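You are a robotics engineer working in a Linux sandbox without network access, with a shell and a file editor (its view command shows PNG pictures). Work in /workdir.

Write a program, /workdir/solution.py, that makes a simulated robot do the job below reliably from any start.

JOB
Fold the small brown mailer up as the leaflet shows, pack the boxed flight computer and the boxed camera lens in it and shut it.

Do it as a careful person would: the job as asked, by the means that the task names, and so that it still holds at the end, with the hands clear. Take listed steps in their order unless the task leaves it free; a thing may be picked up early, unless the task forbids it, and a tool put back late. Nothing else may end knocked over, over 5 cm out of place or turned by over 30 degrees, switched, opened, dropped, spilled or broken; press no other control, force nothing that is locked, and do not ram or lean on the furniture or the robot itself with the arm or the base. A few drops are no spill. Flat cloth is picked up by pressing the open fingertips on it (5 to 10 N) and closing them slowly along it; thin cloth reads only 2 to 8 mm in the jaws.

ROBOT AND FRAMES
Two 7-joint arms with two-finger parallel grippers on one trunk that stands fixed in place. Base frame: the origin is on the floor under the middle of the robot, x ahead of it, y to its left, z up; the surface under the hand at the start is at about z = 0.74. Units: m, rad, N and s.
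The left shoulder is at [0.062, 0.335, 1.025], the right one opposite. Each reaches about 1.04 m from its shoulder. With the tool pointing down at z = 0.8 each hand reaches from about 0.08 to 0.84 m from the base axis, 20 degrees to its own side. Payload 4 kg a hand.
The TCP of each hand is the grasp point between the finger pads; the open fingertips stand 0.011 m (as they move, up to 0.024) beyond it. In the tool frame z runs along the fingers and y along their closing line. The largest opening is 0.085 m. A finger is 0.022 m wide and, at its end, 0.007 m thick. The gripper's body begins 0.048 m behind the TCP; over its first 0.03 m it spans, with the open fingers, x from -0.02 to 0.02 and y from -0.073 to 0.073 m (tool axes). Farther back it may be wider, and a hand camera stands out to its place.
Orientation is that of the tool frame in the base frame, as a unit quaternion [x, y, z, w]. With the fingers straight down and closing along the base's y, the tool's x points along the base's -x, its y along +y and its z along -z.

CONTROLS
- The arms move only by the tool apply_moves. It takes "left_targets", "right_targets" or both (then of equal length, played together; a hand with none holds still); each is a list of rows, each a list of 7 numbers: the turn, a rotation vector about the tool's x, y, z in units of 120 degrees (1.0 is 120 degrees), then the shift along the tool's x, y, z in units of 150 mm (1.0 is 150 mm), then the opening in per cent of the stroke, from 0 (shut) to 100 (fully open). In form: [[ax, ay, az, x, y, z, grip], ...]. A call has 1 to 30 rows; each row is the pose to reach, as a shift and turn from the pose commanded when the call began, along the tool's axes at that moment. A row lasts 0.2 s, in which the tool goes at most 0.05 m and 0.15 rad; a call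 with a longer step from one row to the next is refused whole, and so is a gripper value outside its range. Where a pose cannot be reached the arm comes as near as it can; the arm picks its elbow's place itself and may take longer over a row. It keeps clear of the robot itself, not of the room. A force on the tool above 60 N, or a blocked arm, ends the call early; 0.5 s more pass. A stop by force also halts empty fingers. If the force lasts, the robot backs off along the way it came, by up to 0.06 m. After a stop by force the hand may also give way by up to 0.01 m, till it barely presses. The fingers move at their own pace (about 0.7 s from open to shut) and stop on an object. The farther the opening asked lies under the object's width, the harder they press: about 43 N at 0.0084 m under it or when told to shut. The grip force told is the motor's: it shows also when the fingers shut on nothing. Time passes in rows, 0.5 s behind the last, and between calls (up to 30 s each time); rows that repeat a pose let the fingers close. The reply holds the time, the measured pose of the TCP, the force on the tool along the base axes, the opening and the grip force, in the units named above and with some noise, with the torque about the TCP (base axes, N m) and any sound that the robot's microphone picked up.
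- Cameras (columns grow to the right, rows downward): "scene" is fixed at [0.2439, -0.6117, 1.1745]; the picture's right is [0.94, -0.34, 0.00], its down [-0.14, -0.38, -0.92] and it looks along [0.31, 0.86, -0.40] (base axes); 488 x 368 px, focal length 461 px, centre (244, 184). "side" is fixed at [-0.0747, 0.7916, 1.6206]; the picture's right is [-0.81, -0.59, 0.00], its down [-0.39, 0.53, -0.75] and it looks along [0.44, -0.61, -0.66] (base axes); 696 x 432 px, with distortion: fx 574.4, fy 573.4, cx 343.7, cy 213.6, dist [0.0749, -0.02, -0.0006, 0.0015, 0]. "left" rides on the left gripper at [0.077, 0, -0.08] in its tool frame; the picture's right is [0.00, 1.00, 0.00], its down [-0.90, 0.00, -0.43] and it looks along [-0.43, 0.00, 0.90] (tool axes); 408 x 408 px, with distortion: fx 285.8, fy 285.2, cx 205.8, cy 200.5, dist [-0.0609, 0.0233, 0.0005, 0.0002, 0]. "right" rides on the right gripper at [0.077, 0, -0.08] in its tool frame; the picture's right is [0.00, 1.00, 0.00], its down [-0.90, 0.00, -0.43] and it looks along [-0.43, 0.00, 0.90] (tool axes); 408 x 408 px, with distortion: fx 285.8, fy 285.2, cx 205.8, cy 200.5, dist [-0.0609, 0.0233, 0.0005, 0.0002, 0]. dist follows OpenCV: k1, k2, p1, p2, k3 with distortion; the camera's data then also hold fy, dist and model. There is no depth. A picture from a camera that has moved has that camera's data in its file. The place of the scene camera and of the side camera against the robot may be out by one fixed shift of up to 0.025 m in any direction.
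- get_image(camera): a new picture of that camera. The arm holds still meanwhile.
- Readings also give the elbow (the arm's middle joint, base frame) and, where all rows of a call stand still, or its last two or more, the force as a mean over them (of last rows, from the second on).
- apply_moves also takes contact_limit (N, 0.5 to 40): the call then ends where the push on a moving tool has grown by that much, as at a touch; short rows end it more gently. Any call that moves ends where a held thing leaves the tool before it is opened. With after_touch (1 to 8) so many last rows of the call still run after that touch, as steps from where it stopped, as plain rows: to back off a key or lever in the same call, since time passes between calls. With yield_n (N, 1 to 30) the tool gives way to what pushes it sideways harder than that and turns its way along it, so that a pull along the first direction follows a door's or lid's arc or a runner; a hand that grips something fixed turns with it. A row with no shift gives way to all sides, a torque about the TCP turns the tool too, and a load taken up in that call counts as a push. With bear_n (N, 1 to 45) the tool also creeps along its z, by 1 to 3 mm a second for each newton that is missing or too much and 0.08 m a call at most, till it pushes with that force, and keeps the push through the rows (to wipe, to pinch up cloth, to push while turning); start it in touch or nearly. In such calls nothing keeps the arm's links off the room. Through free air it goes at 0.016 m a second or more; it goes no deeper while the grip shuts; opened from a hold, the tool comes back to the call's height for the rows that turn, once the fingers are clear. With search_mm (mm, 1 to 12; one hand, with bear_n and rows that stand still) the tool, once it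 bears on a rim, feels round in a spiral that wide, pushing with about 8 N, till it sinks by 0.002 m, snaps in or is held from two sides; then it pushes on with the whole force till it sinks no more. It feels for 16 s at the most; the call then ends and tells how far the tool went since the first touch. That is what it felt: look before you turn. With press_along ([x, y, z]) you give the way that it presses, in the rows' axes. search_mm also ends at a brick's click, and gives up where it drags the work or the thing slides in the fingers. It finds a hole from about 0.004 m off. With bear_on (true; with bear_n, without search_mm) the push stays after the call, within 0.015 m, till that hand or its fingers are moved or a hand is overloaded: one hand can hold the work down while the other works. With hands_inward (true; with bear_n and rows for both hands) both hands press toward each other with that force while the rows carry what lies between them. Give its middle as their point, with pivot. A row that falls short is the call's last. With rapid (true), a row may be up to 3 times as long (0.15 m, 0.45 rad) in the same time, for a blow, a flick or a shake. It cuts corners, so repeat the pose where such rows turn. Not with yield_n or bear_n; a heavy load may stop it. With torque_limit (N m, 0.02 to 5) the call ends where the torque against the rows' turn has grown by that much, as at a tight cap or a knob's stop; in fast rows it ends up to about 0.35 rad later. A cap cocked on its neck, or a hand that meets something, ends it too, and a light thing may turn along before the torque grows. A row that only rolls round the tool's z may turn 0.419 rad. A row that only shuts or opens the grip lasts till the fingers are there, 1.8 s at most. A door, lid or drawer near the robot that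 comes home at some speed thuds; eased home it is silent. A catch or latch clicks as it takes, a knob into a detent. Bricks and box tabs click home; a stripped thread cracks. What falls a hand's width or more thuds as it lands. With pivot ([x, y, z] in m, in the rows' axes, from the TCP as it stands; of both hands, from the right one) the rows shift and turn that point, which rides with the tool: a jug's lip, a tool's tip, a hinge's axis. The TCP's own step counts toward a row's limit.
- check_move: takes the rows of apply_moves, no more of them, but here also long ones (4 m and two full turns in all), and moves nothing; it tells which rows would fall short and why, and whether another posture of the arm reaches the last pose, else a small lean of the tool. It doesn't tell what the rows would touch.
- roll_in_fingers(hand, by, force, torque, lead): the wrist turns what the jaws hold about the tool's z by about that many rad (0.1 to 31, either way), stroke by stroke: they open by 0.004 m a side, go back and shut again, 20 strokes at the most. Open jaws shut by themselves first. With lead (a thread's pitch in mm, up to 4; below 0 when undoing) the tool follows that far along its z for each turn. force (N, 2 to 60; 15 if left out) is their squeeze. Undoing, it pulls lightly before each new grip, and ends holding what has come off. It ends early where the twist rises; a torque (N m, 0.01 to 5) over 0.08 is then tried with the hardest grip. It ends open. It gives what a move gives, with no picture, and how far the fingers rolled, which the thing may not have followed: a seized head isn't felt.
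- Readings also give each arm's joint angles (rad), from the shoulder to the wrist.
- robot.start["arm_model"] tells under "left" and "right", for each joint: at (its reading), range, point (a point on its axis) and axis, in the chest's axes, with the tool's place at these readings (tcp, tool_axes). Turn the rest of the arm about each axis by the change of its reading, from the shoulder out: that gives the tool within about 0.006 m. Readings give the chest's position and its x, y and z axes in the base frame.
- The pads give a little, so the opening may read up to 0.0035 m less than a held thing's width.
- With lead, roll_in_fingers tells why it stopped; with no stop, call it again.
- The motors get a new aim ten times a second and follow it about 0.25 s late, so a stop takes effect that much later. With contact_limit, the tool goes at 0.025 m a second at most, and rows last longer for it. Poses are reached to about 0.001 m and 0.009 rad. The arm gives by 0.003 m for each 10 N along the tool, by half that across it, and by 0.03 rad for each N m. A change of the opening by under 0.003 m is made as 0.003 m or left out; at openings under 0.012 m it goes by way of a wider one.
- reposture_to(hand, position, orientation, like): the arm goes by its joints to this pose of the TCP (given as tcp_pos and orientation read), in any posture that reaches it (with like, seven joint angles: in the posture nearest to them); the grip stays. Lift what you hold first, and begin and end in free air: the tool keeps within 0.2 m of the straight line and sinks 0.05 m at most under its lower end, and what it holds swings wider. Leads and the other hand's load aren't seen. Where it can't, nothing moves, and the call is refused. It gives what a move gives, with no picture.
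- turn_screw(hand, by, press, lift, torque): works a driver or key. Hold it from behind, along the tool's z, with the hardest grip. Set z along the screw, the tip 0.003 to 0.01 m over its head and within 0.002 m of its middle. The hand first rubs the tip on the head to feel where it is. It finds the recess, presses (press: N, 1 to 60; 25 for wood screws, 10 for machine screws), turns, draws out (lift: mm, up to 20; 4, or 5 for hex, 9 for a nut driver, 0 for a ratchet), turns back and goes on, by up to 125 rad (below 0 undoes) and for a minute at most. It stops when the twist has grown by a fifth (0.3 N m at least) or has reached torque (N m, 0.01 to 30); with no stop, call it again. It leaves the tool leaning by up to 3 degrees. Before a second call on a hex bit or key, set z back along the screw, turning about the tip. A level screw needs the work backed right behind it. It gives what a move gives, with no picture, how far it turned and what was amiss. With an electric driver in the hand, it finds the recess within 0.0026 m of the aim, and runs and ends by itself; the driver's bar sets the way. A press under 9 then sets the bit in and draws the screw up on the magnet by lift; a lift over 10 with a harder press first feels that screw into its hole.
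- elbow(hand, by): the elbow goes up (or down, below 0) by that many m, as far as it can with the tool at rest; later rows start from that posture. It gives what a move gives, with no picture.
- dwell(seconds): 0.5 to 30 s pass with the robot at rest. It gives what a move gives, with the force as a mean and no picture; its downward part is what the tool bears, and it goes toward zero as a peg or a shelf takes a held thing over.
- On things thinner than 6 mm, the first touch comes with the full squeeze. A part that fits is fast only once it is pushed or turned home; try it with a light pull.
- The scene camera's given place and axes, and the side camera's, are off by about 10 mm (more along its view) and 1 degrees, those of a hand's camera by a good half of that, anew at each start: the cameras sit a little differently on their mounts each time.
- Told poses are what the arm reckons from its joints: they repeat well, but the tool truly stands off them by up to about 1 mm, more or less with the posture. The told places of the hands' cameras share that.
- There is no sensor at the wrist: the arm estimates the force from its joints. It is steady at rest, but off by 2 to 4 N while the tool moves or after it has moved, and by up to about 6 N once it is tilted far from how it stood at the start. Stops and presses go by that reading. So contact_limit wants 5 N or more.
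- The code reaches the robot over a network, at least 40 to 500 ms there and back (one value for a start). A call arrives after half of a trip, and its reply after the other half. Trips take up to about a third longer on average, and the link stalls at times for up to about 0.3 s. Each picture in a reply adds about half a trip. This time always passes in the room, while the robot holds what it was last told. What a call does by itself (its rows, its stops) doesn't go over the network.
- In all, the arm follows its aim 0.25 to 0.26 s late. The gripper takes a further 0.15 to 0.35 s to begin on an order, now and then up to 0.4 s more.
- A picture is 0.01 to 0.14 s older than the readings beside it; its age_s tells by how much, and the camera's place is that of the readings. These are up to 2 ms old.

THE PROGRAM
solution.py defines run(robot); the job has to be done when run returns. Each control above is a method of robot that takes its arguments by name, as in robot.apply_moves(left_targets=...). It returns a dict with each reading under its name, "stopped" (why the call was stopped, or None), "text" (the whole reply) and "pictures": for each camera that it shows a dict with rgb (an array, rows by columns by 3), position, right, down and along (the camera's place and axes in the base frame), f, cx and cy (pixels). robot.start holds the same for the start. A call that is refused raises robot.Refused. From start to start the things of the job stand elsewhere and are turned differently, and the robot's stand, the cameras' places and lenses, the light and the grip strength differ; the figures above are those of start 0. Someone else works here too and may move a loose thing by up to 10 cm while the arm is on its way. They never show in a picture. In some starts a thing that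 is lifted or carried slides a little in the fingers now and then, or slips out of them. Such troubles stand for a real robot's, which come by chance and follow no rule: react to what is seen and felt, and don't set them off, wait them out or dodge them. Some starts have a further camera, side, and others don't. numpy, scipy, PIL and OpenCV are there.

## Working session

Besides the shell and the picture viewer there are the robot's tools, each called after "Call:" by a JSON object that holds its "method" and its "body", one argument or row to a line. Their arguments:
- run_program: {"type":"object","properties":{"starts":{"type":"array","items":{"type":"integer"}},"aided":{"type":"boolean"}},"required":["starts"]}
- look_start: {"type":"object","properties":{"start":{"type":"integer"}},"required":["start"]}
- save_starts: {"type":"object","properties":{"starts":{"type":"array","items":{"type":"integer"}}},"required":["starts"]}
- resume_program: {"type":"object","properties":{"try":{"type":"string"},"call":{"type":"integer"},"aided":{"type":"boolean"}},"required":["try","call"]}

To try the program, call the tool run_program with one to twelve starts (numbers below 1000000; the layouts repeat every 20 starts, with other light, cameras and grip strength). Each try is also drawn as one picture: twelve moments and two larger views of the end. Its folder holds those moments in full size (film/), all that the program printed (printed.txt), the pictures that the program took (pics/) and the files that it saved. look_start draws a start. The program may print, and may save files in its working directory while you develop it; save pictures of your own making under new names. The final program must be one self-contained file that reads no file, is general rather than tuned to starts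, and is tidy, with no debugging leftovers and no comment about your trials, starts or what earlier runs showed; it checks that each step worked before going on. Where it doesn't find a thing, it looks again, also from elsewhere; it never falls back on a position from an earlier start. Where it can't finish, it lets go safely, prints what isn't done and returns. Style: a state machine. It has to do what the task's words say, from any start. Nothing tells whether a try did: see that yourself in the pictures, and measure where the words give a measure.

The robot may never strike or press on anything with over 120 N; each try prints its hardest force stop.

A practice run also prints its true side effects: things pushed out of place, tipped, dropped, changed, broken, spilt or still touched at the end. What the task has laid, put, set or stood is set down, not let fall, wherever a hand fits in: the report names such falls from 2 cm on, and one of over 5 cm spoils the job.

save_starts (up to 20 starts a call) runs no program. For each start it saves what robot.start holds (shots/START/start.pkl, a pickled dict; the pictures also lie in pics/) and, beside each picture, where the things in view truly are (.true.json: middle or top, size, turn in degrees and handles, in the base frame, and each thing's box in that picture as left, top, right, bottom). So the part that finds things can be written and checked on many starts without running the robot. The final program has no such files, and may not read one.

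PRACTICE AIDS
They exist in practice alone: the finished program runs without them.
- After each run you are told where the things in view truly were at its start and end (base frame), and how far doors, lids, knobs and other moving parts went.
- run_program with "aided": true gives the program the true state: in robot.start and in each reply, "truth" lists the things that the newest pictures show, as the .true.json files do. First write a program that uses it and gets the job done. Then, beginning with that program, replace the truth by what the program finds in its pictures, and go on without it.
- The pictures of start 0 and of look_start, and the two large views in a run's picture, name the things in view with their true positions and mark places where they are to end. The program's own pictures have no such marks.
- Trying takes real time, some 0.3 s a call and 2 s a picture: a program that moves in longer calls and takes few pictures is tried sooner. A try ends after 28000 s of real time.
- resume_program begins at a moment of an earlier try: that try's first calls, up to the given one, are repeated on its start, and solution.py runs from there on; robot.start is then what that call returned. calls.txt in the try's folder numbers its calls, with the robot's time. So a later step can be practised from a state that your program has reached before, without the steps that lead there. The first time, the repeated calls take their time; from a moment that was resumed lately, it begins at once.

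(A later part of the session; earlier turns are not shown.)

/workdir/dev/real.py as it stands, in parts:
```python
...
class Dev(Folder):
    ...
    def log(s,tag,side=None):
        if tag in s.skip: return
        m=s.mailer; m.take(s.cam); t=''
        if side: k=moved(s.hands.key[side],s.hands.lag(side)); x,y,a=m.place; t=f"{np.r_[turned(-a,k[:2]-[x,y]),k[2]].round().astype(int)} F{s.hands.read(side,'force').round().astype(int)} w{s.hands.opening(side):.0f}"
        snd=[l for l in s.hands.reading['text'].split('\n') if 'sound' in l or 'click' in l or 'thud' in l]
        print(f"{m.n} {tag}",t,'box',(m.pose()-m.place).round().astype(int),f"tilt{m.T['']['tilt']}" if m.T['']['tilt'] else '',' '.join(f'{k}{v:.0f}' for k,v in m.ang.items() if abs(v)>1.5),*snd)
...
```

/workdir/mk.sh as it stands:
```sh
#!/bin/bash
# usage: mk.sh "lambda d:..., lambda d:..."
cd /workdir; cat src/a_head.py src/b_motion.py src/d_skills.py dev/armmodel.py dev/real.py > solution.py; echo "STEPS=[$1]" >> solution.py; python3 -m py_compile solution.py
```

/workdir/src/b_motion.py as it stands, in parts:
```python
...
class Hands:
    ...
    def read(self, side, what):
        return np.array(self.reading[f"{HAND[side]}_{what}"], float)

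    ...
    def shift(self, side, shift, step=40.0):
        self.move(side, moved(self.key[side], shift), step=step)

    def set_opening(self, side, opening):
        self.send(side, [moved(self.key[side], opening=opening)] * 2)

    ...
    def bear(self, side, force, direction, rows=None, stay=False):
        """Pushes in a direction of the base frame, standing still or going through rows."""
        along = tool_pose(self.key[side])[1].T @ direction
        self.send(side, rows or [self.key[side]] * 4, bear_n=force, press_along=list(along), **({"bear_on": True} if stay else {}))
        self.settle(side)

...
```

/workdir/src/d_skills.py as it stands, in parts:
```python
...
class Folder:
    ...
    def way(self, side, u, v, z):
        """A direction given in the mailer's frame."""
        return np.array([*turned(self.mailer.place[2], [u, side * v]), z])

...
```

```bash
cd /workdir; cat src/d_skills.py; cat dev/real.py
```

```text
# ---------------------------------------------------------------- folding

SET_TIME = 8


class Folder:
    def key(self, side, u, v, z, bearing=0, lean=(0, 0), opening=0, at=(0, 0)):
        """A key given in the mailer's frame; at is the chosen fingertip point of the upright hand, in u and v."""
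        x, y, yaw = self.mailer.place
        bearing, at_u, at_v = side * bearing, at[0], side * at[1]
        return np.array([*(x, y) + turned(yaw, [u, side * v]), z, bearing + yaw, *turned(yaw, [lean[0], side * lean[1]]),
                         opening, at_u * cos(bearing) + at_v * sin(bearing), at_u * sin(bearing) - at_v * cos(bearing)])

    def way(self, side, u, v, z):
        """A direction given in the mailer's frame."""
        return np.array([*turned(self.mailer.place[2], [u, side * v]), z])

    def press_down(self, side, key, force=38, then=()):
        hands = self.hands
        hands.approach(side, [moved(key, (0, 0, 10)), key, *then])
        if not hands.touch(side, (0, 0, -25)):
            raise StepFailed("nothing to press on")
        hands.bear(side, force, (0, 0, -1), stay=True)

    def hold(self, side, u, v, lean):
        self.press_down(side, self.key(side, u, v, 3, bearing=90, lean=(0, lean), at=(0, 11)))

    def hold_floor(self, side):
        self.press_down(side, self.key(side, -5, 55, 3, bearing=-180, lean=(-15, 25), at=(-11, 6.5)))

    def let_go(self, side):
        hands = self.hands
        lifted = moved(hands.key[side], (0, 0, 20))
        hands.move(side, lifted, moved(lifted, -70 * tool_pose(lifted)[1][:, 2]), step=15)
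        hands.settle(side)

    def slide(self, x):
        """Slides the blank under a fingertip of each hand toward (x, 0), the lid pointing away from the robot."""
        hands, start = self.hands, np.array(self.mailer.place)
        turn = np.clip(-start[2], -60, 60)
        nearer = np.array([min(x, start[0]), start[1], start[2]])
        end = np.array([x, 0, start[2] + turn])
        end = start + (end - start) * 1.15
        places = [a + (b - a) * t for a, b in ((start, nearer), (nearer, end))
                  for t in np.linspace(0, 1, 2 + int(np.linalg.norm((b - a) * (1, 1, 2)) / 12))[1:]]

        def finger(side, place):
            return np.array([*place[:2] + turned(place[2] - start[2] - turn / 2, (0, 92 * side)), 3, 0, 0, 0, 0, 0, 0])
        for side in HAND:
            hands.approach(side, [moved(finger(side, start), (0, 0, 10)), finger(side, end)])
            if not hands.touch(side, (0, 0, -25)):
                raise StepFailed("nothing to press on")
        for first in range(0, len(places), 28):
            part = places[first:first + 28]
            plan = {side: [finger(side, place) for place in [*part, part[-1], part[-1]]] for side in HAND}
            hands.call({side: [moved(key, (0, 0, hands.key[side][2] - 3)) for key in keys] for side, keys in plan.items()}, bear_n=12)
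            for side in HAND:
                hands.settle(side)
                self.log('slid', side)
        for side in HAND:
            self.let_go(side)
        for side in HAND:
            hands.park(side)

    def crank(self, side, start, inward, radius, then=(), angle=75):
        """Lifts a flat flap by its edge, then lets it spring back to about half the angle."""
        hands = self.hands
        hands.approach(side, [moved(start, -5 * inward + (0, 0, 12)), start, *then])
        if not hands.touch(side, (0, 0, -25)):
            raise StepFailed("no table")
        hands.shift(side, 4 * inward + (0, 0, 0.3))
        hands.bear(side, 12, inward)
        self.log('push', side)

        def arc(a, r=radius):
            return inward * (radius - r * cos(a)) + (0, 0, r * sin(a))
        for a in range(0, angle, 15):
            rows = [moved(hands.key[side], arc(b) - arc(a)) for b in np.linspace(a, a + 15, 11)[1:]]
            hands.bear(side, 12, inward * cos(a + 7) - (0, 0, sin(a + 7)), rows)
            self.log('crank', side)
            if np.linalg.norm(hands.key[side][:3] - rows[-1][:3]) > 9:
                raise StepFailed("the finger slipped off the flap")
        hands.move(side, moved(start, arc(55, radius + 4)), moved(start, arc(35, radius + 10)), step=6)
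        hands.settle(side)
        self.log('released', side)

    @staticmethod
    def catch_path(length):
        """Distances from the hinge and heights by which an upright finger rights a half-raised flap.

        It first rises faster than the flap's edge does, so that friction lifts the edge."""
        return length * np.array([(1.02, 0.08), (0.92, 0.08), (0.76, 0.42), (0.56, 0.66), (0.28, 0.76), (0.03, 0.76)])

    def lift_lid(self, side):
        hands = self.hands

        def far_pad(out, z, opening=STROKE, lean=4):
            return self.key(side, 210.1 + out, 0, z, bearing=90, lean=(lean, 0), opening=opening, at=(opening / 2, 0))

        def pinch(angle, lean, opening=0):
            reach = 159.5
            return self.key(side, 51.4 + reach * cos(angle) - 26 * sin(lean), 0, 1.5 + reach * sin(angle) + 26 * cos(lean),
                            bearing=90, lean=(-lean, 0), opening=opening)
        arc = [pinch(a, np.interp(a, [0, 60], [15, 22])) for a in range(0, 111, 5)]
        hands.clear_z = 100
        self.hold(-side, 165, 40, 38)
        self.crank(side, far_pad(53.9, 0), self.way(side, -1, 0, 0), 53.9, arc)
        hands.move(side, *[far_pad(*p) for p in self.catch_path(53.9)], step=4)
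        self.log('righted', side)
        hands.move(side, far_pad(1.5, 27, 50, 0), far_pad(1.5, 27, 8, 0), step=3)
        hands.move(side, pinch(0, 0, 8))
        hands.set_opening(side, 0)
        self.log('pinched', side)
        self.let_go(-side)
        self.press_down(-side, self.key(-side, -40, 78, 3, bearing=-180, lean=(18, 42), at=(11, 6.5)))
        for i in range(0, len(arc), 6):
            hands.move(side, *arc[i:i + 6], step=8)
            self.log('rise', side)
        hands.move(side, *arc[:11:-1], pinch(56, 20), step=15)
        hands.set_opening(side, 40)
        self.log('open', side)
        hands.shift(side, self.way(side, -15, 0, 45))
        hands.clear_z = 200
        self.let_go(-side)
        hands.park(side)
        hands.park(-side)

    def fold_front_wall(self, side):
        hands = self.hands
        hands.clear_z = 200
        self.press_down(-side, self.key(-side, 28, 32, 3, lean=(0, 30), at=(0, 6.5)))

        def finger(out, z, v=28):
            return self.key(side, -51.4 - out, v, z, at=(11, 0))

        def behind(angle, radius=46):
            return finger(radius * cos(angle) + 1.5 * sin(angle), 1.5 + radius * sin(angle) - 1.5 * cos(angle))
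        sweep = [behind(a) for a in np.linspace(94, 161, 12)]
        self.crank(side, finger(59.3, 0, -24), self.way(side, 1, 0, 0), 59.3, sweep)
        self.look()
        sweep = [behind(a) for a in np.linspace(94, 161, 12)]
        hands.move(side, finger(62, 35), *[finger(*p) for p in self.catch_path(59.3)[:1]])
        hands.move(side, *[finger(*p) for p in self.catch_path(59.3)], *sweep, step=4)
        hands.wait(SET_TIME)
        self.log('over', side)
        hands.move(side, *sweep[::-3], behind(65, 54), behind(60, 75), step=10)
        self.log('back', side)
        hands.park(side)
        self.let_go(-side)

    def fold_back_wall(self, side):
        hands = self.hands
        hands.clear_z = 200
        self.hold(-side, -15, 128, 40)

        def finger(angle, radius, below=0, v=-40):
            return self.key(side, 51.4 + radius * cos(angle) + 1.5 * sin(angle), v,
                            radius * sin(angle) - 1.5 * cos(angle) + 1.5 - below, lean=(0, 20), at=(-11, 0))
        rise = [finger(a, 160, np.interp(a, [43, 85], [26, 14])) for a in range(43, 91, 5)]
        over = [finger(a, 145) for a in range(95, 131, 5)]
        press = [finger(a, 48) for a in range(130, 163, 4)]
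        hands.approach(side, [moved(rise[0], self.way(side, 22, 0, 0)), *rise, *over, *press])
        for part in (rise, over, press):
            hands.move(side, *part, step=8)
            self.log('rise', side)
        hands.wait(SET_TIME)
        self.log('over', side)
        hands.move(side, *press[::-2], *over[::-2], *rise[:3:-2], finger(55, 175), step=15)
        self.log('back', side)
        hands.clear_z = 230
        hands.park(side)
        self.let_go(-side)
        hands.park(-side)

    def fold_ear(self, side, end):
        """Sweeps an ear of the back (end 1) or front (end -1) wall far round, low down where the wall is stiff."""
        hands = self.hands

        def finger(angle, radius=35, z=12):
            clear = 11 * abs(cos(angle)) + 4.6 * abs(sin(angle)) + 1.5
            return self.key(side, end * (53.5 - radius * sin(angle) + clear * cos(angle)),
                            84.8 + radius * cos(angle) + clear * sin(angle), z, bearing=-180,
                            lean=(np.interp(angle, [20, 90], [4, -12]) if end > 0 else 0, 45))
        sweep = [finger(a) for a in np.linspace(-30, 153, 24)]
        start = moved(sweep[0], self.way(side, 22 * end, 38, 0))
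        sweep[0] = moved(sweep[0], self.way(side, 22 * end, 0, 0))
        hands.approach(side, [start, *sweep])
        hands.move(side, *sweep, step=8)
        hands.wait(SET_TIME)
        self.log('ear', side)
        hands.move(side, *sweep[:12:-2], finger(60, 40), finger(35, 50, 20), step=15)
        self.log('back', side)

    def right_walls(self, side):
        """Pushes the front wall and the lid upright again; folding the ears leaves them leaning out."""
        hands = self.hands
        for end, z, outside, inside in ((-1, 45, 85, 50.5), (1, 140, 125, 38)):
            start, stop = (self.key(side, end * u, 45, z, bearing=-180, lean=(0, 15), at=(-11 * end, 0)) for u in (outside, inside))
            hands.approach(side, [start, stop])
            hands.move(side, stop, step=6)
            self.log('nudge', side)
            hands.move(side, start, step=10)
            self.log('back', side)

    def roll_side_wall(self, side, resume=False):
        hands = self.hands

        def outer_pad(out, z):
            return self.key(side, 0, 154 + out, z, bearing=-180, lean=(0, 4), opening=STROKE, at=(0, STROKE / 2))

        def inner_pad(v, z, lean, opening=0):
            return self.key(side, 0, v, z, bearing=-180, lean=(np.interp(z + 2 * (100 - v), [0, 60], [0, -12]), lean), opening=opening,
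                            at=(0, -opening / 2))

        def at_fold(angle, lean, opening=0):
            corner = (88.1, 1.5) + turned(angle, (np.interp(angle, [0, 30], [78, 74]), np.interp(angle, [0, 30], [12, 10])))
            return inner_pad(*corner + turned(-lean, (6.5, 0)), lean, opening)
        catch = [inner_pad(220, 12, 49), inner_pad(190, 10, 49)]
        rise = [at_fold(a, np.interp(a, [32, 72], [49, 27])) for a in range(0, 73, 8)]
        spread = [at_fold(72, 27, w) for w in range(12, 46, 3)]
        wrap_over = [inner_pad(*p) for p in ((103, 73, 46, 45), (86, 75, 46, 45), (70, 73, 45, 45), (58, 68, 32, 42), (54, 62, 22, 42),
                                             (56, 50, 8, 37), (62, 38, 0, 30))]
        wrap_over += [self.key(side, u, v, z, bearing=-180, lean=(lean, 0), opening=opening)
                      for u, v, z, lean, opening in ((18, 81, 33, -28, 22), (32, 84.5, 26, -42, 14))]
        if not resume:
            self.crank(side, outer_pad(59.1, 0), self.way(side, 0, -1, 0), 59.1, [*catch, *rise, *wrap_over])
        hands.shift(side, self.way(side, 0, 10, 45))
        hands.move(side, moved(catch[0], (0, 0, 45)), catch[0])
        hands.move(side, *catch, *rise, step=6)
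        hands.move(side, *spread)
        hands.move(side, *wrap_over, step=3)
        self.log('in', side)
        hands.set_opening(side, 0)
        hands.wait(2)
        self.log('shut', side)
        hands.set_opening(side, 16)
        hands.touch(side, (0, 0, -14), 8)
        self.log('touch', side)
        hands.bear(side, 15, (0, 0, -1))
        self.log('bear', side)
        hands.set_opening(side, 26)
        for force in (20, 28, 36, 44):
            hands.bear(side, force, (0, 0, -1))
            self.log(f'bear{force}', side)
            if "click" in hands.reading["text"]:
                break
        hands.shift(side, self.way(side, -30, 0, 45), step=10)
        hands.settle(side)
        self.log('up', side)


# ======== dev wrapper (truth)
import pickle
class Truth:
    def __init__(s,robot): s.r=robot; s.T={}; s.n=0
    def take(s,cam='scene'):
        o=s.r.get_image(camera=cam); s.n+=1; now={}
        for t in o.get('truth') or []: now[t['name'].replace('small brown mailer','').strip()]=t
        s.T.update(now); s.now=now
        s.ang=dict(sorted((''.join(w[0] for w in n.split()),t['now']) for n,t in now.items() if 'now' in t))
        return o
    def pose(s):
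        t=s.T['']; c=np.array(t['centre'])*1000; yaw=t['yaw']+90
        if 'left outer wall' in s.now and 'right outer wall' in s.now:
            d=np.array(s.T['left outer wall']['pivot'])-s.T['right outer wall']['pivot']; yaw=np.degrees(np.arctan2(-d[0],d[1]))
        return np.array([c[0],c[1],yaw])
    def update(s): s.take(); s.place=s.pose()
class Dev(Folder):
    cam='scene'
    skip=('push','crank')
    def __init__(s,robot):
        np.set_printoptions(suppress=True,linewidth=200)
        robot.start.setdefault('arm_model',ARM_MODEL); robot.start.setdefault('chest position',[0,0,1.0245])
        s.r=robot; s.hands=Hands(robot); s.mailer=Truth(robot); s.look()
        s.hands.note=lambda sd,*a: print('  ',HAND[sd],*a)
    def look(s,cam=None): s.r.get_image(camera=cam) if cam else s.mailer.update()
    def log(s,tag,side=None):
        if tag in s.skip: return
        m=s.mailer; m.take(s.cam); t=''
        if side: k=moved(s.hands.key[side],s.hands.lag(side)); x,y,a=m.place; t=f"{np.r_[turned(-a,k[:2]-[x,y]),k[2]].round().astype(int)} F{s.hands.read(side,'force').round().astype(int)} w{s.hands.opening(side):.0f}"
        snd=[l for l in s.hands.reading['text'].split('\n') if 'sound' in l or 'click' in l or 'thud' in l]
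        print(f"{m.n} {tag}",t,'box',(m.pose()-m.place).round().astype(int),f"tilt{m.T['']['tilt']}" if m.T['']['tilt'] else '',' '.join(f'{k}{v:.0f}' for k,v in m.ang.items() if abs(v)>1.5),*snd)
def run(robot):
    d=Dev(robot)
    try:
        for f in STEPS:
            f(d); d.look()
    except (StepFailed,robot.Refused) as e: print('FAILED',e,d.hands.reading['stopped'])
    d.log('end'); print(d.mailer.place.round(1),'clock',d.hands.reading['clock'])
```

```bash
cd /workdir; python3 - <<'E'
s=open('src/d_skills.py').read()
old=s[s.index("        hands.set_opening(side, 26)\n        for force"):s.index("        hands.shift(side, self.way(side, -30, 0, 45), step=10)")]
new='''        for force in (20, 28, 36):
            hands.set_opening(side, 26)
            heard = hands.reading["text"]
            hands.bear(side, force, (0, 0, -1))
            heard += hands.reading["text"]
            self.log(f'bear{force}', side)
            hands.set_opening(side, 0)
            heard += hands.reading["text"]
            self.log(f'shut{force}', side)
            if "click" in heard:
                break
        hands.shift(side, (0, 0, 8))
        hands.set_opening(side, 26)
        self.log('open', side)
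'''
s=s.replace(old,new)
open('src/d_skills.py','w').write(s)
E
./mk.sh "lambda d:d.roll_side_wall(LEFT,True)"; tail -30 runs/034_start6/printed.txt; tail -20 runs/035_start6/printed.txt
```

```text
3 free [-1 86 29] F[-1  0  4] w9 box [0 0 0]  fw86 lbe90 lfe90 liw120 low90 lwt59 rbe-16 rfe-33
4 loose [-2 85 29] F[-1 -2  0] w15 box [0 2 0]  bw83 fw86 lbe90 lfe90 liw119 low90 lwt51 rbe-16 rfe-33
5 leaned [29 83 22] F[ 0 -3  2] w14 box [22  1 -3]  bw83 fw86 lbe90 lfe90 liw122 low90 lwt50 rfe-33
6 touch [28 84 12] F[-1 -2  2] w15 box [22  1 -2]  bw83 fw86 lbe90 lfe90 liw121 low90 lwt52 rfe-33
7 bear20 [30 83 12] F[-4 -1 20] w15 box [23  1 -2]  bw83 fw86 lbe90 lfe90 liw118 low90 lwt56 rfe-33
8 bear30 [30 83 11] F[-5  1 30] w16 box [23  1 -2]  bw83 fw86 lbe90 lfe90 liw111 low90 lwt62 rfe-33
9 shut [30 85 10] F[-8  7 48] w12 box [23  1 -2]  bw83 fw86 lbe90 lfe90 liw108 low90 lwt70 rfe-33
10 wait [30 85  9] F[-8  5 46] w11 box [23  0 -2]  bw83 fw86 lbe90 lfe90 liw108 low90 rbe-16 rfe-33
   left ['heard: click']
11 open [32 84  9] F[-5  4 40] w30 box [26  0 -1]  bw84 fw87 lbe91 lfe91 liw90 low90 rbe-16 rfe-33 heard: click
12 up [29 83 10] F[ 1 -2  5] w30 box [24  0 -1] tilt1 bw88 fw88 lbe89 lfe89 liw90 low90 rbe-16 rfe-33
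14 end  box [0 0 0] tilt1 bw88 fw88 lbe89 lfe89 liw90 low90 rbe-16 rfe-33
[503.    3.    0.6] clock 513.2
2 in [29 83 29] F[-6 -5  3] w15 box [ 4  1 -2]  bw83 fw86 lbe90 lfe90 liw125 low90 lwt46 rbe-16 rfe-33
3 shut [31 86 26] F[-1  1  0] w10 box [ 4  1 -2]  bw83 fw86 lbe90 lfe90 liw120 low90 lwt59 rbe-16 rfe-33
4 touch [32 84 19] F[ 1 -4  1] w16 box [ 4  1 -2]  bw84 fw86 lbe90 lfe90 liw118 low90 lwt55 rbe-16 rfe-33
5 bear [31 83 18] F[-3 -2 16] w17 box [ 4  1 -2]  bw84 fw86 lbe90 lfe90 liw110 low90 lwt62 rbe-16 rfe-33
6 bear20 [32 83 16] F[-3 -2 19] w26 box [ 4  1 -2]  bw83 fw86 lbe89 lfe89 liw85 low89 lwt82 rbe-16 rfe-33
7 bear28 [32 83 15] F[-5  0 27] w26 box [ 4  1 -2]  bw83 fw86 lbe89 lfe89 liw84 low89 lwt83 rbe-16 rfe-33
8 bear36 [32 82 15] F[-6  1 36] w26 box [ 4  1 -2]  bw83 fw86 lbe89 lfe89 liw83 low89 lwt84 rbe-16 rfe-33
9 bear44 [32 82 15] F[-8  2 44] w27 box [ 4  1 -2]  bw83 fw86 lbe89 lfe89 liw82 low89 lwt84 rbe-16 rfe-33
10 up [ 2 84 39] F[ 0 -4  0] w27 box [2 2 0]  bw83 fw86 lbe89 lfe89 liw98 low88 lwt59 rbe-16 rfe-33
12 end  box [0 0 0]  bw83 fw86 lbe89 lfe89 liw98 low88 lwt59 rbe-16 rfe-33
[481.    5.    1.3] clock 501.8
```

Call:
{"method": "resume_program", "body": {
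  "try": "033_start6",
  "call": 162,
  "aided": true
}}

```text
start 6: the program ran to its end; ended at 510 s after 34 calls; force stops 0; side effects: returns box is still touched; picture: runs/036_start6/film.png
truly, at the start (base frame, m): small brown mailer middle [0.428, 0.009, 0.741], turned -82.0 degrees; boxed flight computer middle [0.388, 0.304, 0.748], turned -28.0 degrees; small brown mailer inside top [0.432, 0.01, 0.743], turned -82.0 degrees; boxed camera lens middle [0.397, -0.291, 0.748], turned 134.0 degrees; small brown mailer right inner wall middle [0.453, -0.172, 0.741], turned to -0.0 degrees (shut 90.0, open 0.0); small brown mailer right wall top middle [0.448, -0.14, 0.741], turned to -0.0 degrees (shut 90.0, open 0.0); small brown mailer right back ear middle [0.521, -0.086, 0.741], turned to 0.0 degrees (shut 90.0, open 0.0); small brown mailer right outer wall middle [0.444, -0.108, 0.741], turned to -0.0 degrees (shut 90.0, open 0.0); small brown mailer right lid wing middle [0.6, -0.067, 0.741], turned to 0.0 degrees (shut 90.0, open 0.0); small brown mailer right front ear middle [0.364, -0.108, 0.741], turned to -0.0 degrees (shut 90.0, open 0.0); small brown mailer back wall middle [0.508, 0.02, 0.741], turned to -0.0 degrees (shut 90.0, open 0.0); small brown mailer left inner wall middle [0.404, 0.191, 0.741], turned to -0.0 degrees (shut 90.0, open 0.0); small brown mailer left wall top middle [0.408, 0.159, 0.741], turned to -0.0 degrees (shut 90.0, open 0.0); small brown mailer lid middle [0.587, 0.031, 0.741], turned to -0.0 degrees (shut 90.0, open 0.0); small brown mailer left outer wall middle [0.412, 0.126, 0.741], turned to -0.0 degrees (shut 90.0, open 0.0); small brown mailer left back ear middle [0.493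, 0.127, 0.741], turned to 0.0 degrees (shut 90.0, open 0.0)
truly, at the end (base frame, m): small brown mailer middle [0.482, 0.004, 0.741], turned -89.0 degrees; boxed flight computer middle [0.388, 0.304, 0.748], turned -28.0 degrees; small brown mailer inside top [0.486, 0.004, 0.743], turned -89.0 degrees; boxed camera lens middle [0.397, -0.291, 0.748], turned 134.0 degrees; small brown mailer left wall top middle [0.481, 0.089, 0.8], turned to 92.4 degrees (shut 90.0, open 0.0); small brown mailer left front ear middle [0.451, 0.089, 0.77], turned to 89.4 degrees (shut 90.0, open 0.0); small brown mailer left inner wall middle [0.481, 0.085, 0.772], turned to 86.9 degrees (shut 90.0, open 0.0); small brown mailer left outer wall middle [0.481, 0.093, 0.771], turned to 89.5 degrees (shut 90.0, open 0.0); small brown mailer right outer wall middle [0.483, -0.114, 0.742], turned to 0.3 degrees (shut 90.0, open 0.0); small brown mailer left back ear middle [0.51, 0.089, 0.77], turned to 89.4 degrees (shut 90.0, open 0.0); small brown mailer right front ear middle [0.418, -0.1, 0.769], turned to -33.4 degrees (shut 90.0, open 0.0); small brown mailer front wall middle [0.429, 0.003, 0.771], turned to 88.6 degrees (shut 90.0, open 0.0); small brown mailer right back ear middle [0.541, -0.102, 0.769], turned to -16.4 degrees (shut 90.0, open 0.0); small brown mailer back wall middle [0.534, 0.005, 0.771], turned to 88.5 degrees (shut 90.0, open 0.0); small brown mailer right wall top middle [0.483, -0.147, 0.742], turned to 0.2 degrees (shut 90.0, open 0.0); small brown mailer right lid wing middle [0.536, -0.094, 0.851], turned to 0.1 degrees (shut 90.0, open 0.0)
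truly, parts that move: small brown mailer right inner wall turns from 90 (shut) to 0 (open) degrees: -0 at the start, -0 to -0 on the way, 0 at the end; small brown mailer right wall top turns from 90 (shut) to 0 (open) degrees: -0 at the start, -0 to 0.2 on the way, 0.2 at the end; small brown mailer right back ear turns from 90 (shut) to 0 (open) degrees: 0 at the start, -16.4 to 0 on the way, -16.4 at the end; small brown mailer right outer wall turns from 90 (shut) to 0 (open) degrees: -0 at the start, -0 to 0.3 on the way, 0.3 at the end; small brown mailer right lid wing turns from 90 (shut) to 0 (open) degrees: 0 at the start, 0 to 0.1 on the way, 0.1 at the end; small brown mailer right front ear turns from 90 (shut) to 0 (open) degrees: -0 at the start, -33.4 to -0 on the way, -33.4 at the end; small brown mailer back wall turns from 90 (shut) to 0 (open) degrees: -0 at the start, -0 to 88.5 on the way, 88.5 at the end; small brown mailer left inner wall turns from 90 (shut) to 0 (open) degrees: -0 at the start, -0 to 125.5 on the way, 86.9 at the end
2 in [28 83 28] F[-6 -6  5] w14 box [ 2  1 -1]  bw83 fw86 lbe90 lfe90 liw124 low90 lwt48 rbe-16 rfe-33
3 shut [31 86 26] F[-4 -1  2] w9 box [ 2  1 -1]  bw83 fw86 lbe90 lfe90 liw120 low90 lwt59 rbe-16 rfe-33
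4 touch [32 83 19] F[ 0 -6  2] w16 box [ 2  1 -1]  bw83 fw86 lbe90 lfe90 liw116 low90 lwt56 rbe-16 rfe-33
5 bear [32 83 17] F[-2 -5 14] w16 box [ 2  1 -1]  bw83 fw86 lbe89 lfe89 liw107 low90 lwt66 rbe-16 rfe-33
6 bear20 [32 83 16] F[-5 -3 19] w26 box [ 2  1 -1]  bw83 fw86 lbe89 lfe89 liw87 low89 lwt81 rbe-16 rfe-33
7 shut20 [32 86 17] F[-3  0 17] w10 box [ 3  1 -1]  bw83 fw86 lbe90 lfe90 liw108 low90 lwt72 rbe-16 rfe-33
   left ['heard: click']
8 bear28 [32 85 14] F[-4  0 28] w26 box [ 3  1 -1]  bw87 fw88 lbe90 lfe90 liw87 low90 lwt94 rbe-16 rfe-33
9 shut28 [33 86 14] F[-5  2 30] w10 box [ 3  1 -1]  bw88 fw88 lbe89 lfe89 liw86 low90 lwt95 rbe-16 rfe-33
10 open [33 85 15] F[ 0  0 10] w26 box [ 3  1 -1]  bw88 fw88 lbe90 lfe90 liw87 low90 lwt93 rbe-16 rfe-33
11 up [ 2 84 55] F[ 1 -4  0] w26 box [ 3  1 -1]  bw88 fw89 lbe89 lfe89 liw87 low90 lwt92 rbe-16 rfe-33
13 end  box [0 0 0]  bw88 fw89 lbe89 lfe89 liw87 low90 lwt92 rbe-16 rfe-33
[482.    4.    0.7] clock 508.2
```

```bash
cd /workdir; grep -n "PAN" -A22 dev/mock.py | head -70; cat dev/harness.py; awk '{print $1,$2,$3,$4,$5}' runs/036_start6/calls.txt | tail -40 | cut -c1-70
```

```text
7:PAN={'base':(None,(0,0),None,0,[rect(-51.4,51.4,-88.1,88.1)]),
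8- 'fw':('base',(-51.4,0),(0,1,0),170,[rect(-110.7,-51.4,-84.8,-10),rect(-110.7,-51.4,10,84.8),rect(-101,-51.4,-10,10)]),
9- 'bw':('base',(51.4,0),(0,-1,0),170,[rect(51.4,110.6,-84.8,84.8)]),
10- 'l':('bw',(110.6,0),(0,-1,0),154,[rect(110.6,210.1,-77.2,77.2)]),
11- 't':('l',(210.1,0),(0,-1,0),144,[[(210.1,-72),(239,-72),(256.7,-64.7),(264,-47),(264,47),(256.7,64.7),(239,72),(210.1,72)]])}
12-for n,s in(('l',1),('r',-1)):
13-    m=lambda P:[(u,s*v) for u,v in P]
14-    ear=[(54.4,84.8),(54.4,128.7),(58.4,132.7),(92,132.7),(106.5,113),(109.5,84.8)]
15:    PAN[n+'fe']=('fw',(-80,s*84.8),(s,0,0),55,[m([(-u,v) for u,v in ear])])
16:    PAN[n+'be']=('bw',(80,s*84.8),(s,0,0),55,[m(ear)])
17:    PAN[n+'ow']=('base',(0,s*88.1),(s,0,0),106,[m(rect(-52.9,52.9,88.1,147.3))])
18:    PAN[n+'wt']=(n+'ow',(0,s*147.3),(s,0,0),100,[m(rect(-50,50,147.3,154))])
19:    PAN[n+'iw']=(n+'wt',(0,s*154),(s,0,0),98,[m([(-49,154),(49,154),(46.4,210.8),(-46.4,210.8)])])
20:    PAN[n+'lw']=('l',(160,s*77.2),(s,0,0),90,[m([(113.6,77.2),(117.8,90),(123,99.3),(133,110.6),(143.5,118.8),(159,126.5),(188,126.5),(204,77.2)])])
21:HINGES=[n for n in PAN if n!='base']
22-def fmt(a): return ' '.join(f'{x:.6f}' for x in np.ravel(a))
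23-def tipz(w): return -77.7+np.sqrt(57.5**2-(w/2-5.7)**2)+44.5
24-def linkage(w):
25-    zt=tipz(w); a=np.array([13.2,-77.7]); b=np.array([w/2+7.5,zt-44.5]); c=np.array([w/2+25.5,zt-51]); o=np.array([30.6,-83.7])
26-    t=np.interp(w,[0,20,40,60,85],[0.8,0.63,0.46,0.27,0]); d=o+np.array([31.5*np.cos(t)+3.7*np.sin(t),31.5*np.sin(t)-3.7*np.cos(t)])
27-    return (a,b),(c,d),(o,d)
28-def build(mu_pad,mu_card):
29-    meshes=[]
30-    def mesh(P,attr):
31-        n=f'm{len(meshes)}'; meshes.append(f'<mesh name="{n}" vertex="{fmt(np.array(P)/1000)}"/>'); return f'<geom type="mesh" mesh="{n}" {attr}/>'
32-    def body(n):
33:        par,pv,ax,L,polys=PAN[n]; pv=np.array(pv,float); s=f'<body name="{n}" pos="{fmt([*(pv-PAN[par][1])/1000,0]) if par else "0.4 0 0.7415"}">'
34-        s+=f'<joint name="{n}" axis="{fmt(ax)}" range="-178 178" armature="4e-6" damping="0.002" stiffness="0.5" frictionloss="0.001" solreffriction="0.003 1" solimpfriction="0.99 0.999 0.001"/>' if par else '<freejoint name="box"/>'
35-        for i,P in enumerate(polys):
36-            P=np.array(P)-pv; at=f'name="{n}#{i}" class="card"'
37-            if len(P)==4 and len(set(P[:,0].round(3)))==2 and len(set(P[:,1].round(3)))==2: s+=f'<geom type="box" pos="{fmt([*P.mean(0)/1000,0])}" size="{fmt([*np.ptp(P,axis=0)/2000,0.0015])}" {at}/>'
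38-            else: s+=mesh([(*p,z) for p in P for z in(-1.5,1.5)],at)
39:        return s+''.join(body(k) for k in PAN if PAN[k][0]==n)+'</body>'
40-    def hand(h):
41-        g=lambda n:f'name="{h}.{n}" class="hand"'
42-        bx=lambda n,c,z,e='0 0 0':f'<geom type="box" pos="{fmt(np.array(c)/1000)}" size="{fmt(np.array(z)/1000)}" euler="{e}" {g(n)}/>'
43-        s=f'<body name="{h}" gravcomp="1"><inertial pos="0 0 0" mass="3" diaginertia=".03 .03 .03"/>'
44-        s+=''.join(f'<joint name="{h}{i}" type="slide" axis="{fmt(np.eye(3)[i])}" stiffness="3500" damping="200"/>' for i in range(3))
45-        s+=f'<joint name="{h}r" type="ball" stiffness="33" damping="2"/>'
46-        s+=mesh([(x,y,-48) for x in(-11,11) for y in(-18,18)]+[(x,y,-80) for x in(-15,15) for y in(-42,42)]+[(37.5*np.cos(a),37.5*np.sin(a),z) for a in np.arange(12)*np.pi/6 for z in(-103,-200)],g('palm'))
47-        s+=bx('plug',(-43,0,-101),(11,17,18))+bx('cam',(80,0,-96),(12.5,12.5,12.5),'0 -25 0')+bx('stalk',(53,0,-112),(19,5,4),'0 -25 0')+bx('vis',(59,0,-152),(23,45,13))
48-        s+=f'<geom type="capsule" fromto="0 0 -0.225 0 0 -0.31" size="0.045" {g("wrist")}/>'
49-        for k,sg in(('p',1),('n',-1)):
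50-            s+=bx('knuckle'+k,(0,0,0),(19.5,6,33))+bx('coupler'+k,(0,0,0),(13.5,5.5,29))+bx('driver'+k,(0,0,0),(13,6,20))
51-            s+=f'<body name="{h}{k}" gravcomp="1"><inertial pos="0 0 0" mass=".1" diaginertia="1e-4 1e-4 1e-4"/><joint name="{h}{k}y" type="slide" axis="0 {sg} 0" stiffness="14000" damping="80"/><joint name="{h}{k}z" type="slide" axis="0 0 1" stiffness="40000" damping="130"/>'
52-            s+=bx('pad'+k,(0,sg*3.25,-18.75),(11,3.25,18.75))
53-            s+=mesh([(x,sg*y,-6) for x in(-11,11) for y in(6.5,10)]+[(x,sg*y,z) for x in(-13.5,13.5) for y,z in((2,-42),(2,-49),(30,-47),(30,-55))],g('back'+k))+'</body>'
54-        return s+'</body>'
55-    W=body('base')+hand('left')+hand('right')
56-    for n,sz,col in(('blue',(36,26,8.5),'.1 .2 .9 1'),('red',(28,23,8.5),'.9 .1 .1 1')):
57-        W+=f'<body name="{n}" pos="0.4 {0.32 if n=="blue" else -0.32} 0.7486"><freejoint name="{n}"/><geom name="{n}" type="box" size="{fmt(np.array(sz)/1000)}" mass="0.04" class="card" rgba="{col}"/></body>'
58-    return f'''<mujoco><option timestep="0.001" tolerance="1e-7" integrator="implicitfast" cone="elliptic" impratio="40"><flag midphase="disable"/></option>
59-<default><geom solref="0.003 1" solimp="0.99 0.999 0.001" margin="0"/><default class="card"><geom density="170" friction="{mu_card}" rgba=".8 .6 .4 1"/></default><default class="hand"><geom priority="2" friction="{mu_pad}" rgba=".45 .45 .5 1"/></default></default>
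60-<asset>{''.join(meshes)}</asset><worldbody><geom name="table" type="plane" size="1 1 .1" pos="0 0 0.74" priority="1" friction="0.3" rgba=".9 .9 .8 1"/>{W}</worldbody>
61-<contact>{''.join(f'<exclude body1="{h}p" body2="{h}n"/>' for h in('left','right'))}{''.join(f'<exclude body1="base" body2="{n}"/>' for n in('lfe','rfe','lbe','rbe'))}</contact>
--
67:        s.hj=np.array([m.joint(n).id for n in HINGES]); s.hq=m.jnt_qposadr[s.hj]; s.My=np.array([PAN[n][3]*0.0012 for n in HINGES])
68-        for i in range(m.ngeom):
69-            if m.geom(i).name.split('.')[-1][:4] in('knuc','coup','driv'): m.geom_sameframe[i]=0
70-        s.S=dict(rest=np.zeros(len(HINGES)),work=np.zeros(len(HINGES)),cmd={},w={},wc={},bear={},peak=np.zeros(len(HINGES)))
71-        d.qpos[:7]=[x,y,0.7415,np.cos(yaw/2),0,0,np.sin(yaw/2)]
72-        for h,yy in(('left',0.3),('right',-0.3)):
73-            s.S['w'][h]=s.S['wc'][h]=85.; s.put(h,np.array([0.35,yy,1.05]),np.diag([1.,-1,-1]))
74-        s.touch={}; s.frames=[]; s.advance(50); s.start=s.reply()
75-    def put(s,h,p,R):
76-        s.S['cmd'][h]=(p,R); s.aim(h,p,R); a=s.m.joint(h+'0').qposadr[0]; s.d.qpos[a:a+11]=s.m.qpos_spring[a:a+11]
77-    def aim(s,h,p,R):
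78-        m=s.m; a=m.joint(h+'0').qposadr[0]; q=np.zeros(4); mujoco.mju_mat2Quat(q,np.ascontiguousarray(R).ravel()); w=s.S['w'][h]
79-        wa=s.width(h) if s.d.time>0 else w; zt=tipz(np.clip(wa,0,85))/1000
80-        m.qpos_spring[a:a+11]=[*p,*q,w/2000,zt,w/2000,zt]
"""Runs skills on the mock.  exec'd after the src parts."""
import sys,pickle,time; sys.path.insert(0,'/workdir/dev')
import mock as MK
MK.np.set_printoptions(suppress=True,linewidth=200)
for f in('a_head','b_motion','d_skills'): exec(open(f'/workdir/src/{f}.py').read())
_S=pickle.load(open('/workdir/shots/0/start.pkl','rb'))
class ArmMock(MK.Mock):
    """adds least-norm joint tracking"""
    def setup(s):
        s.arms={h:Arm(_S['arm_model'][h],np.array(_S['chest position']),sd) for sd,h in HAND.items()}; s.worst={}
    def as_key(s,h,p,R):
        H=Hands.__new__(Hands); H.reading={h+'_orientation':Rotation.from_matrix(R).as_quat(),h+'_tcp_pos':p,h+'_grip_width':0}
        return H.measured_key(1 if h=='left' else -1)
    def track(s,h,p,R,n=3):
        q,c=s.arms[h].reach(s.S['q'+h][None],s.as_key(h,p,R),n); s.S['q'+h]=q[0]
        if c[0]>s.worst.get(h,(0,))[0]: s.worst[h]=(round(c[0],2),q[0].round(2))
    def reply(s,stopped=None):
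        o=super().reply(stopped); o['arm_model']=_S['arm_model']; o['chest position']=_S['chest position']
        if not hasattr(s,'arms'):
            s.setup()
            for h in s.arms: s.S['q'+h]=np.array([0.1,0.1,0,2,0,1.1,0]); s.track(h,*s.S['cmd'][h],20)
        for h in s.arms: o[h+'_joint angles']=s.S['q'+h]
        return o
    def apply_moves(s,**kw):
        c0=dict(s.S['cmd']); o=super().apply_moves(**kw)
        for h in s.arms:
            if h+'_targets' in kw:
                if not o['stopped']:
                    for r in np.array(kw[h+'_targets']): s.track(h,c0[h][0]+c0[h][1]@r[3:6]*0.15,c0[h][1]@rotation(r[:3]*120))
                s.track(h,*s.S['cmd'][h]); o[h+'_joint angles']=s.S['q'+h]
        return o
    def reposture_to(s,hand,position,orientation,like): print('   reposture',hand,np.round(like,2)); s.S['q'+hand]=np.array(like); return super().reposture_to(hand,position,orientation)
class Truth:
    def __init__(s,r): s.r=r; s.err=np.zeros(3); s.update()
    def update(s):
        p,R=s.r.body(); s.place=np.array([p[0]*1000,p[1]*1000,np.degrees(np.arctan2(R[1,0],R[0,0]))])+s.err; s.angle=s.r.angles()
class Dev(Folder):
    quiet=False
    def __init__(s,state=None,**kw):
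        s.r=ArmMock(**kw)
        if state: s.r.load(pickle.load(open(f'/tmp/st_{state}.pkl','rb')))
        s.hands=Hands(s.r); s.mailer=Truth(s.r); s.p0=s.mailer.place.copy()
        s.hands.note=lambda sd,*a: print('  ',HAND[sd],*a)
    def press_down(s,side,*a,**k): s.holder=HAND[side]; super().press_down(side,*a,**k)
    def look(s,cam=None): s.mailer.update()
    def park(s,side): s.hands.park(side)
    def put(s,x): s.r.d.qpos[0]=x; s.r.advance(20)
    def save(s,n): pickle.dump(s.r.save(),open(f'/tmp/st_{n}.pkl','wb'))
    def log(s,tag,side=None,force=False):
        if (s.quiet or tag in('push','crank')) and not force: return
        r=s.r; p,R=r.body(); t=''
        if side: k=moved(s.hands.key[side],s.hands.lag(side)); x,y,a=s.mailer.place; t=f"{np.r_[turned(-a,k[:2]-[x,y]),k[2]].round(1)} F{r.force(HAND[side]).round(1)} w{s.hands.opening(side):.1f}"
        print(f'[{len(r.frames)}] {tag}',t,'box',(np.array([p[0]*1000,p[1]*1000,np.degrees(np.arctan2(R[1,0],R[0,0]))])-s.mailer.place+s.mailer.err).round(1),f'tilt{np.degrees(np.arccos(min(1,R[2,2]))):.0f}',' '.join(f'{k}{v:.0f}' for k,v in r.angles().items() if abs(v)>1.5),r.d.eq_active if r.d.eq_active.any() else '')
        print('      ',' '.join(f"{a.replace('left','L').replace('right','R')}/{b.replace('left','L').replace('right','R')}:{f:.1f}" for (a,b),f in r.touch.items() if f>0.15 and not(f>10 and f<35 and getattr(s,'holder','#')+'.pad' in a+b))); r.touch={}
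    def end(s): s.log('end',force=True); print('worst',s.r.worst,'time',round(s.r.d.time))

def go(state,steps,save=None,sheet=None,**kw):
    d=Dev(state,**kw); t=time.time()
    try:
        for f in steps:
            d.look(); f(d)
        if save: d.save(save)
    except StepFailed as e: print('FAILED',e)
    d.end(); print(f'{time.time()-t:.0f}s real')
    return d
157 432.8 s apply_moves 
158 435.8 s apply_moves 
159 438.7 s apply_moves 
160 441.6 s apply_moves 
161 444.3 s apply_moves 
162 444.7 s get_image 
163 445.4 s get_image 
164 446.9 s apply_moves 
165 449.6 s apply_moves 
166 456.6 s apply_moves 
167 458.3 s apply_moves 
168 461.6 s apply_moves 
169 468.6 s apply_moves 
170 473.5 s apply_moves 
171 473.9 s get_image 
172 476.0 s apply_moves 
173 479.0 s dwell 
174 479.4 s get_image 
175 481.8 s apply_moves 
176 483.9 s apply_moves 
177 484.3 s get_image 
178 486.2 s apply_moves 
179 486.7 s get_image 
180 489.4 s apply_moves 
181 491.2 s apply_moves 
182 491.7 s get_image 
183 493.6 s apply_moves 
184 494.1 s get_image 
185 496.9 s apply_moves 
186 498.6 s apply_moves 
187 499.0 s get_image 
188 501.1 s apply_moves 
189 501.5 s get_image 
190 502.9 s apply_moves 
191 505.5 s apply_moves 
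192 505.9 s get_image 
193 508.2 s apply_moves 
194 508.6 s get_image 
195 509.3 s get_image 
196 509.9 s get_image 
```

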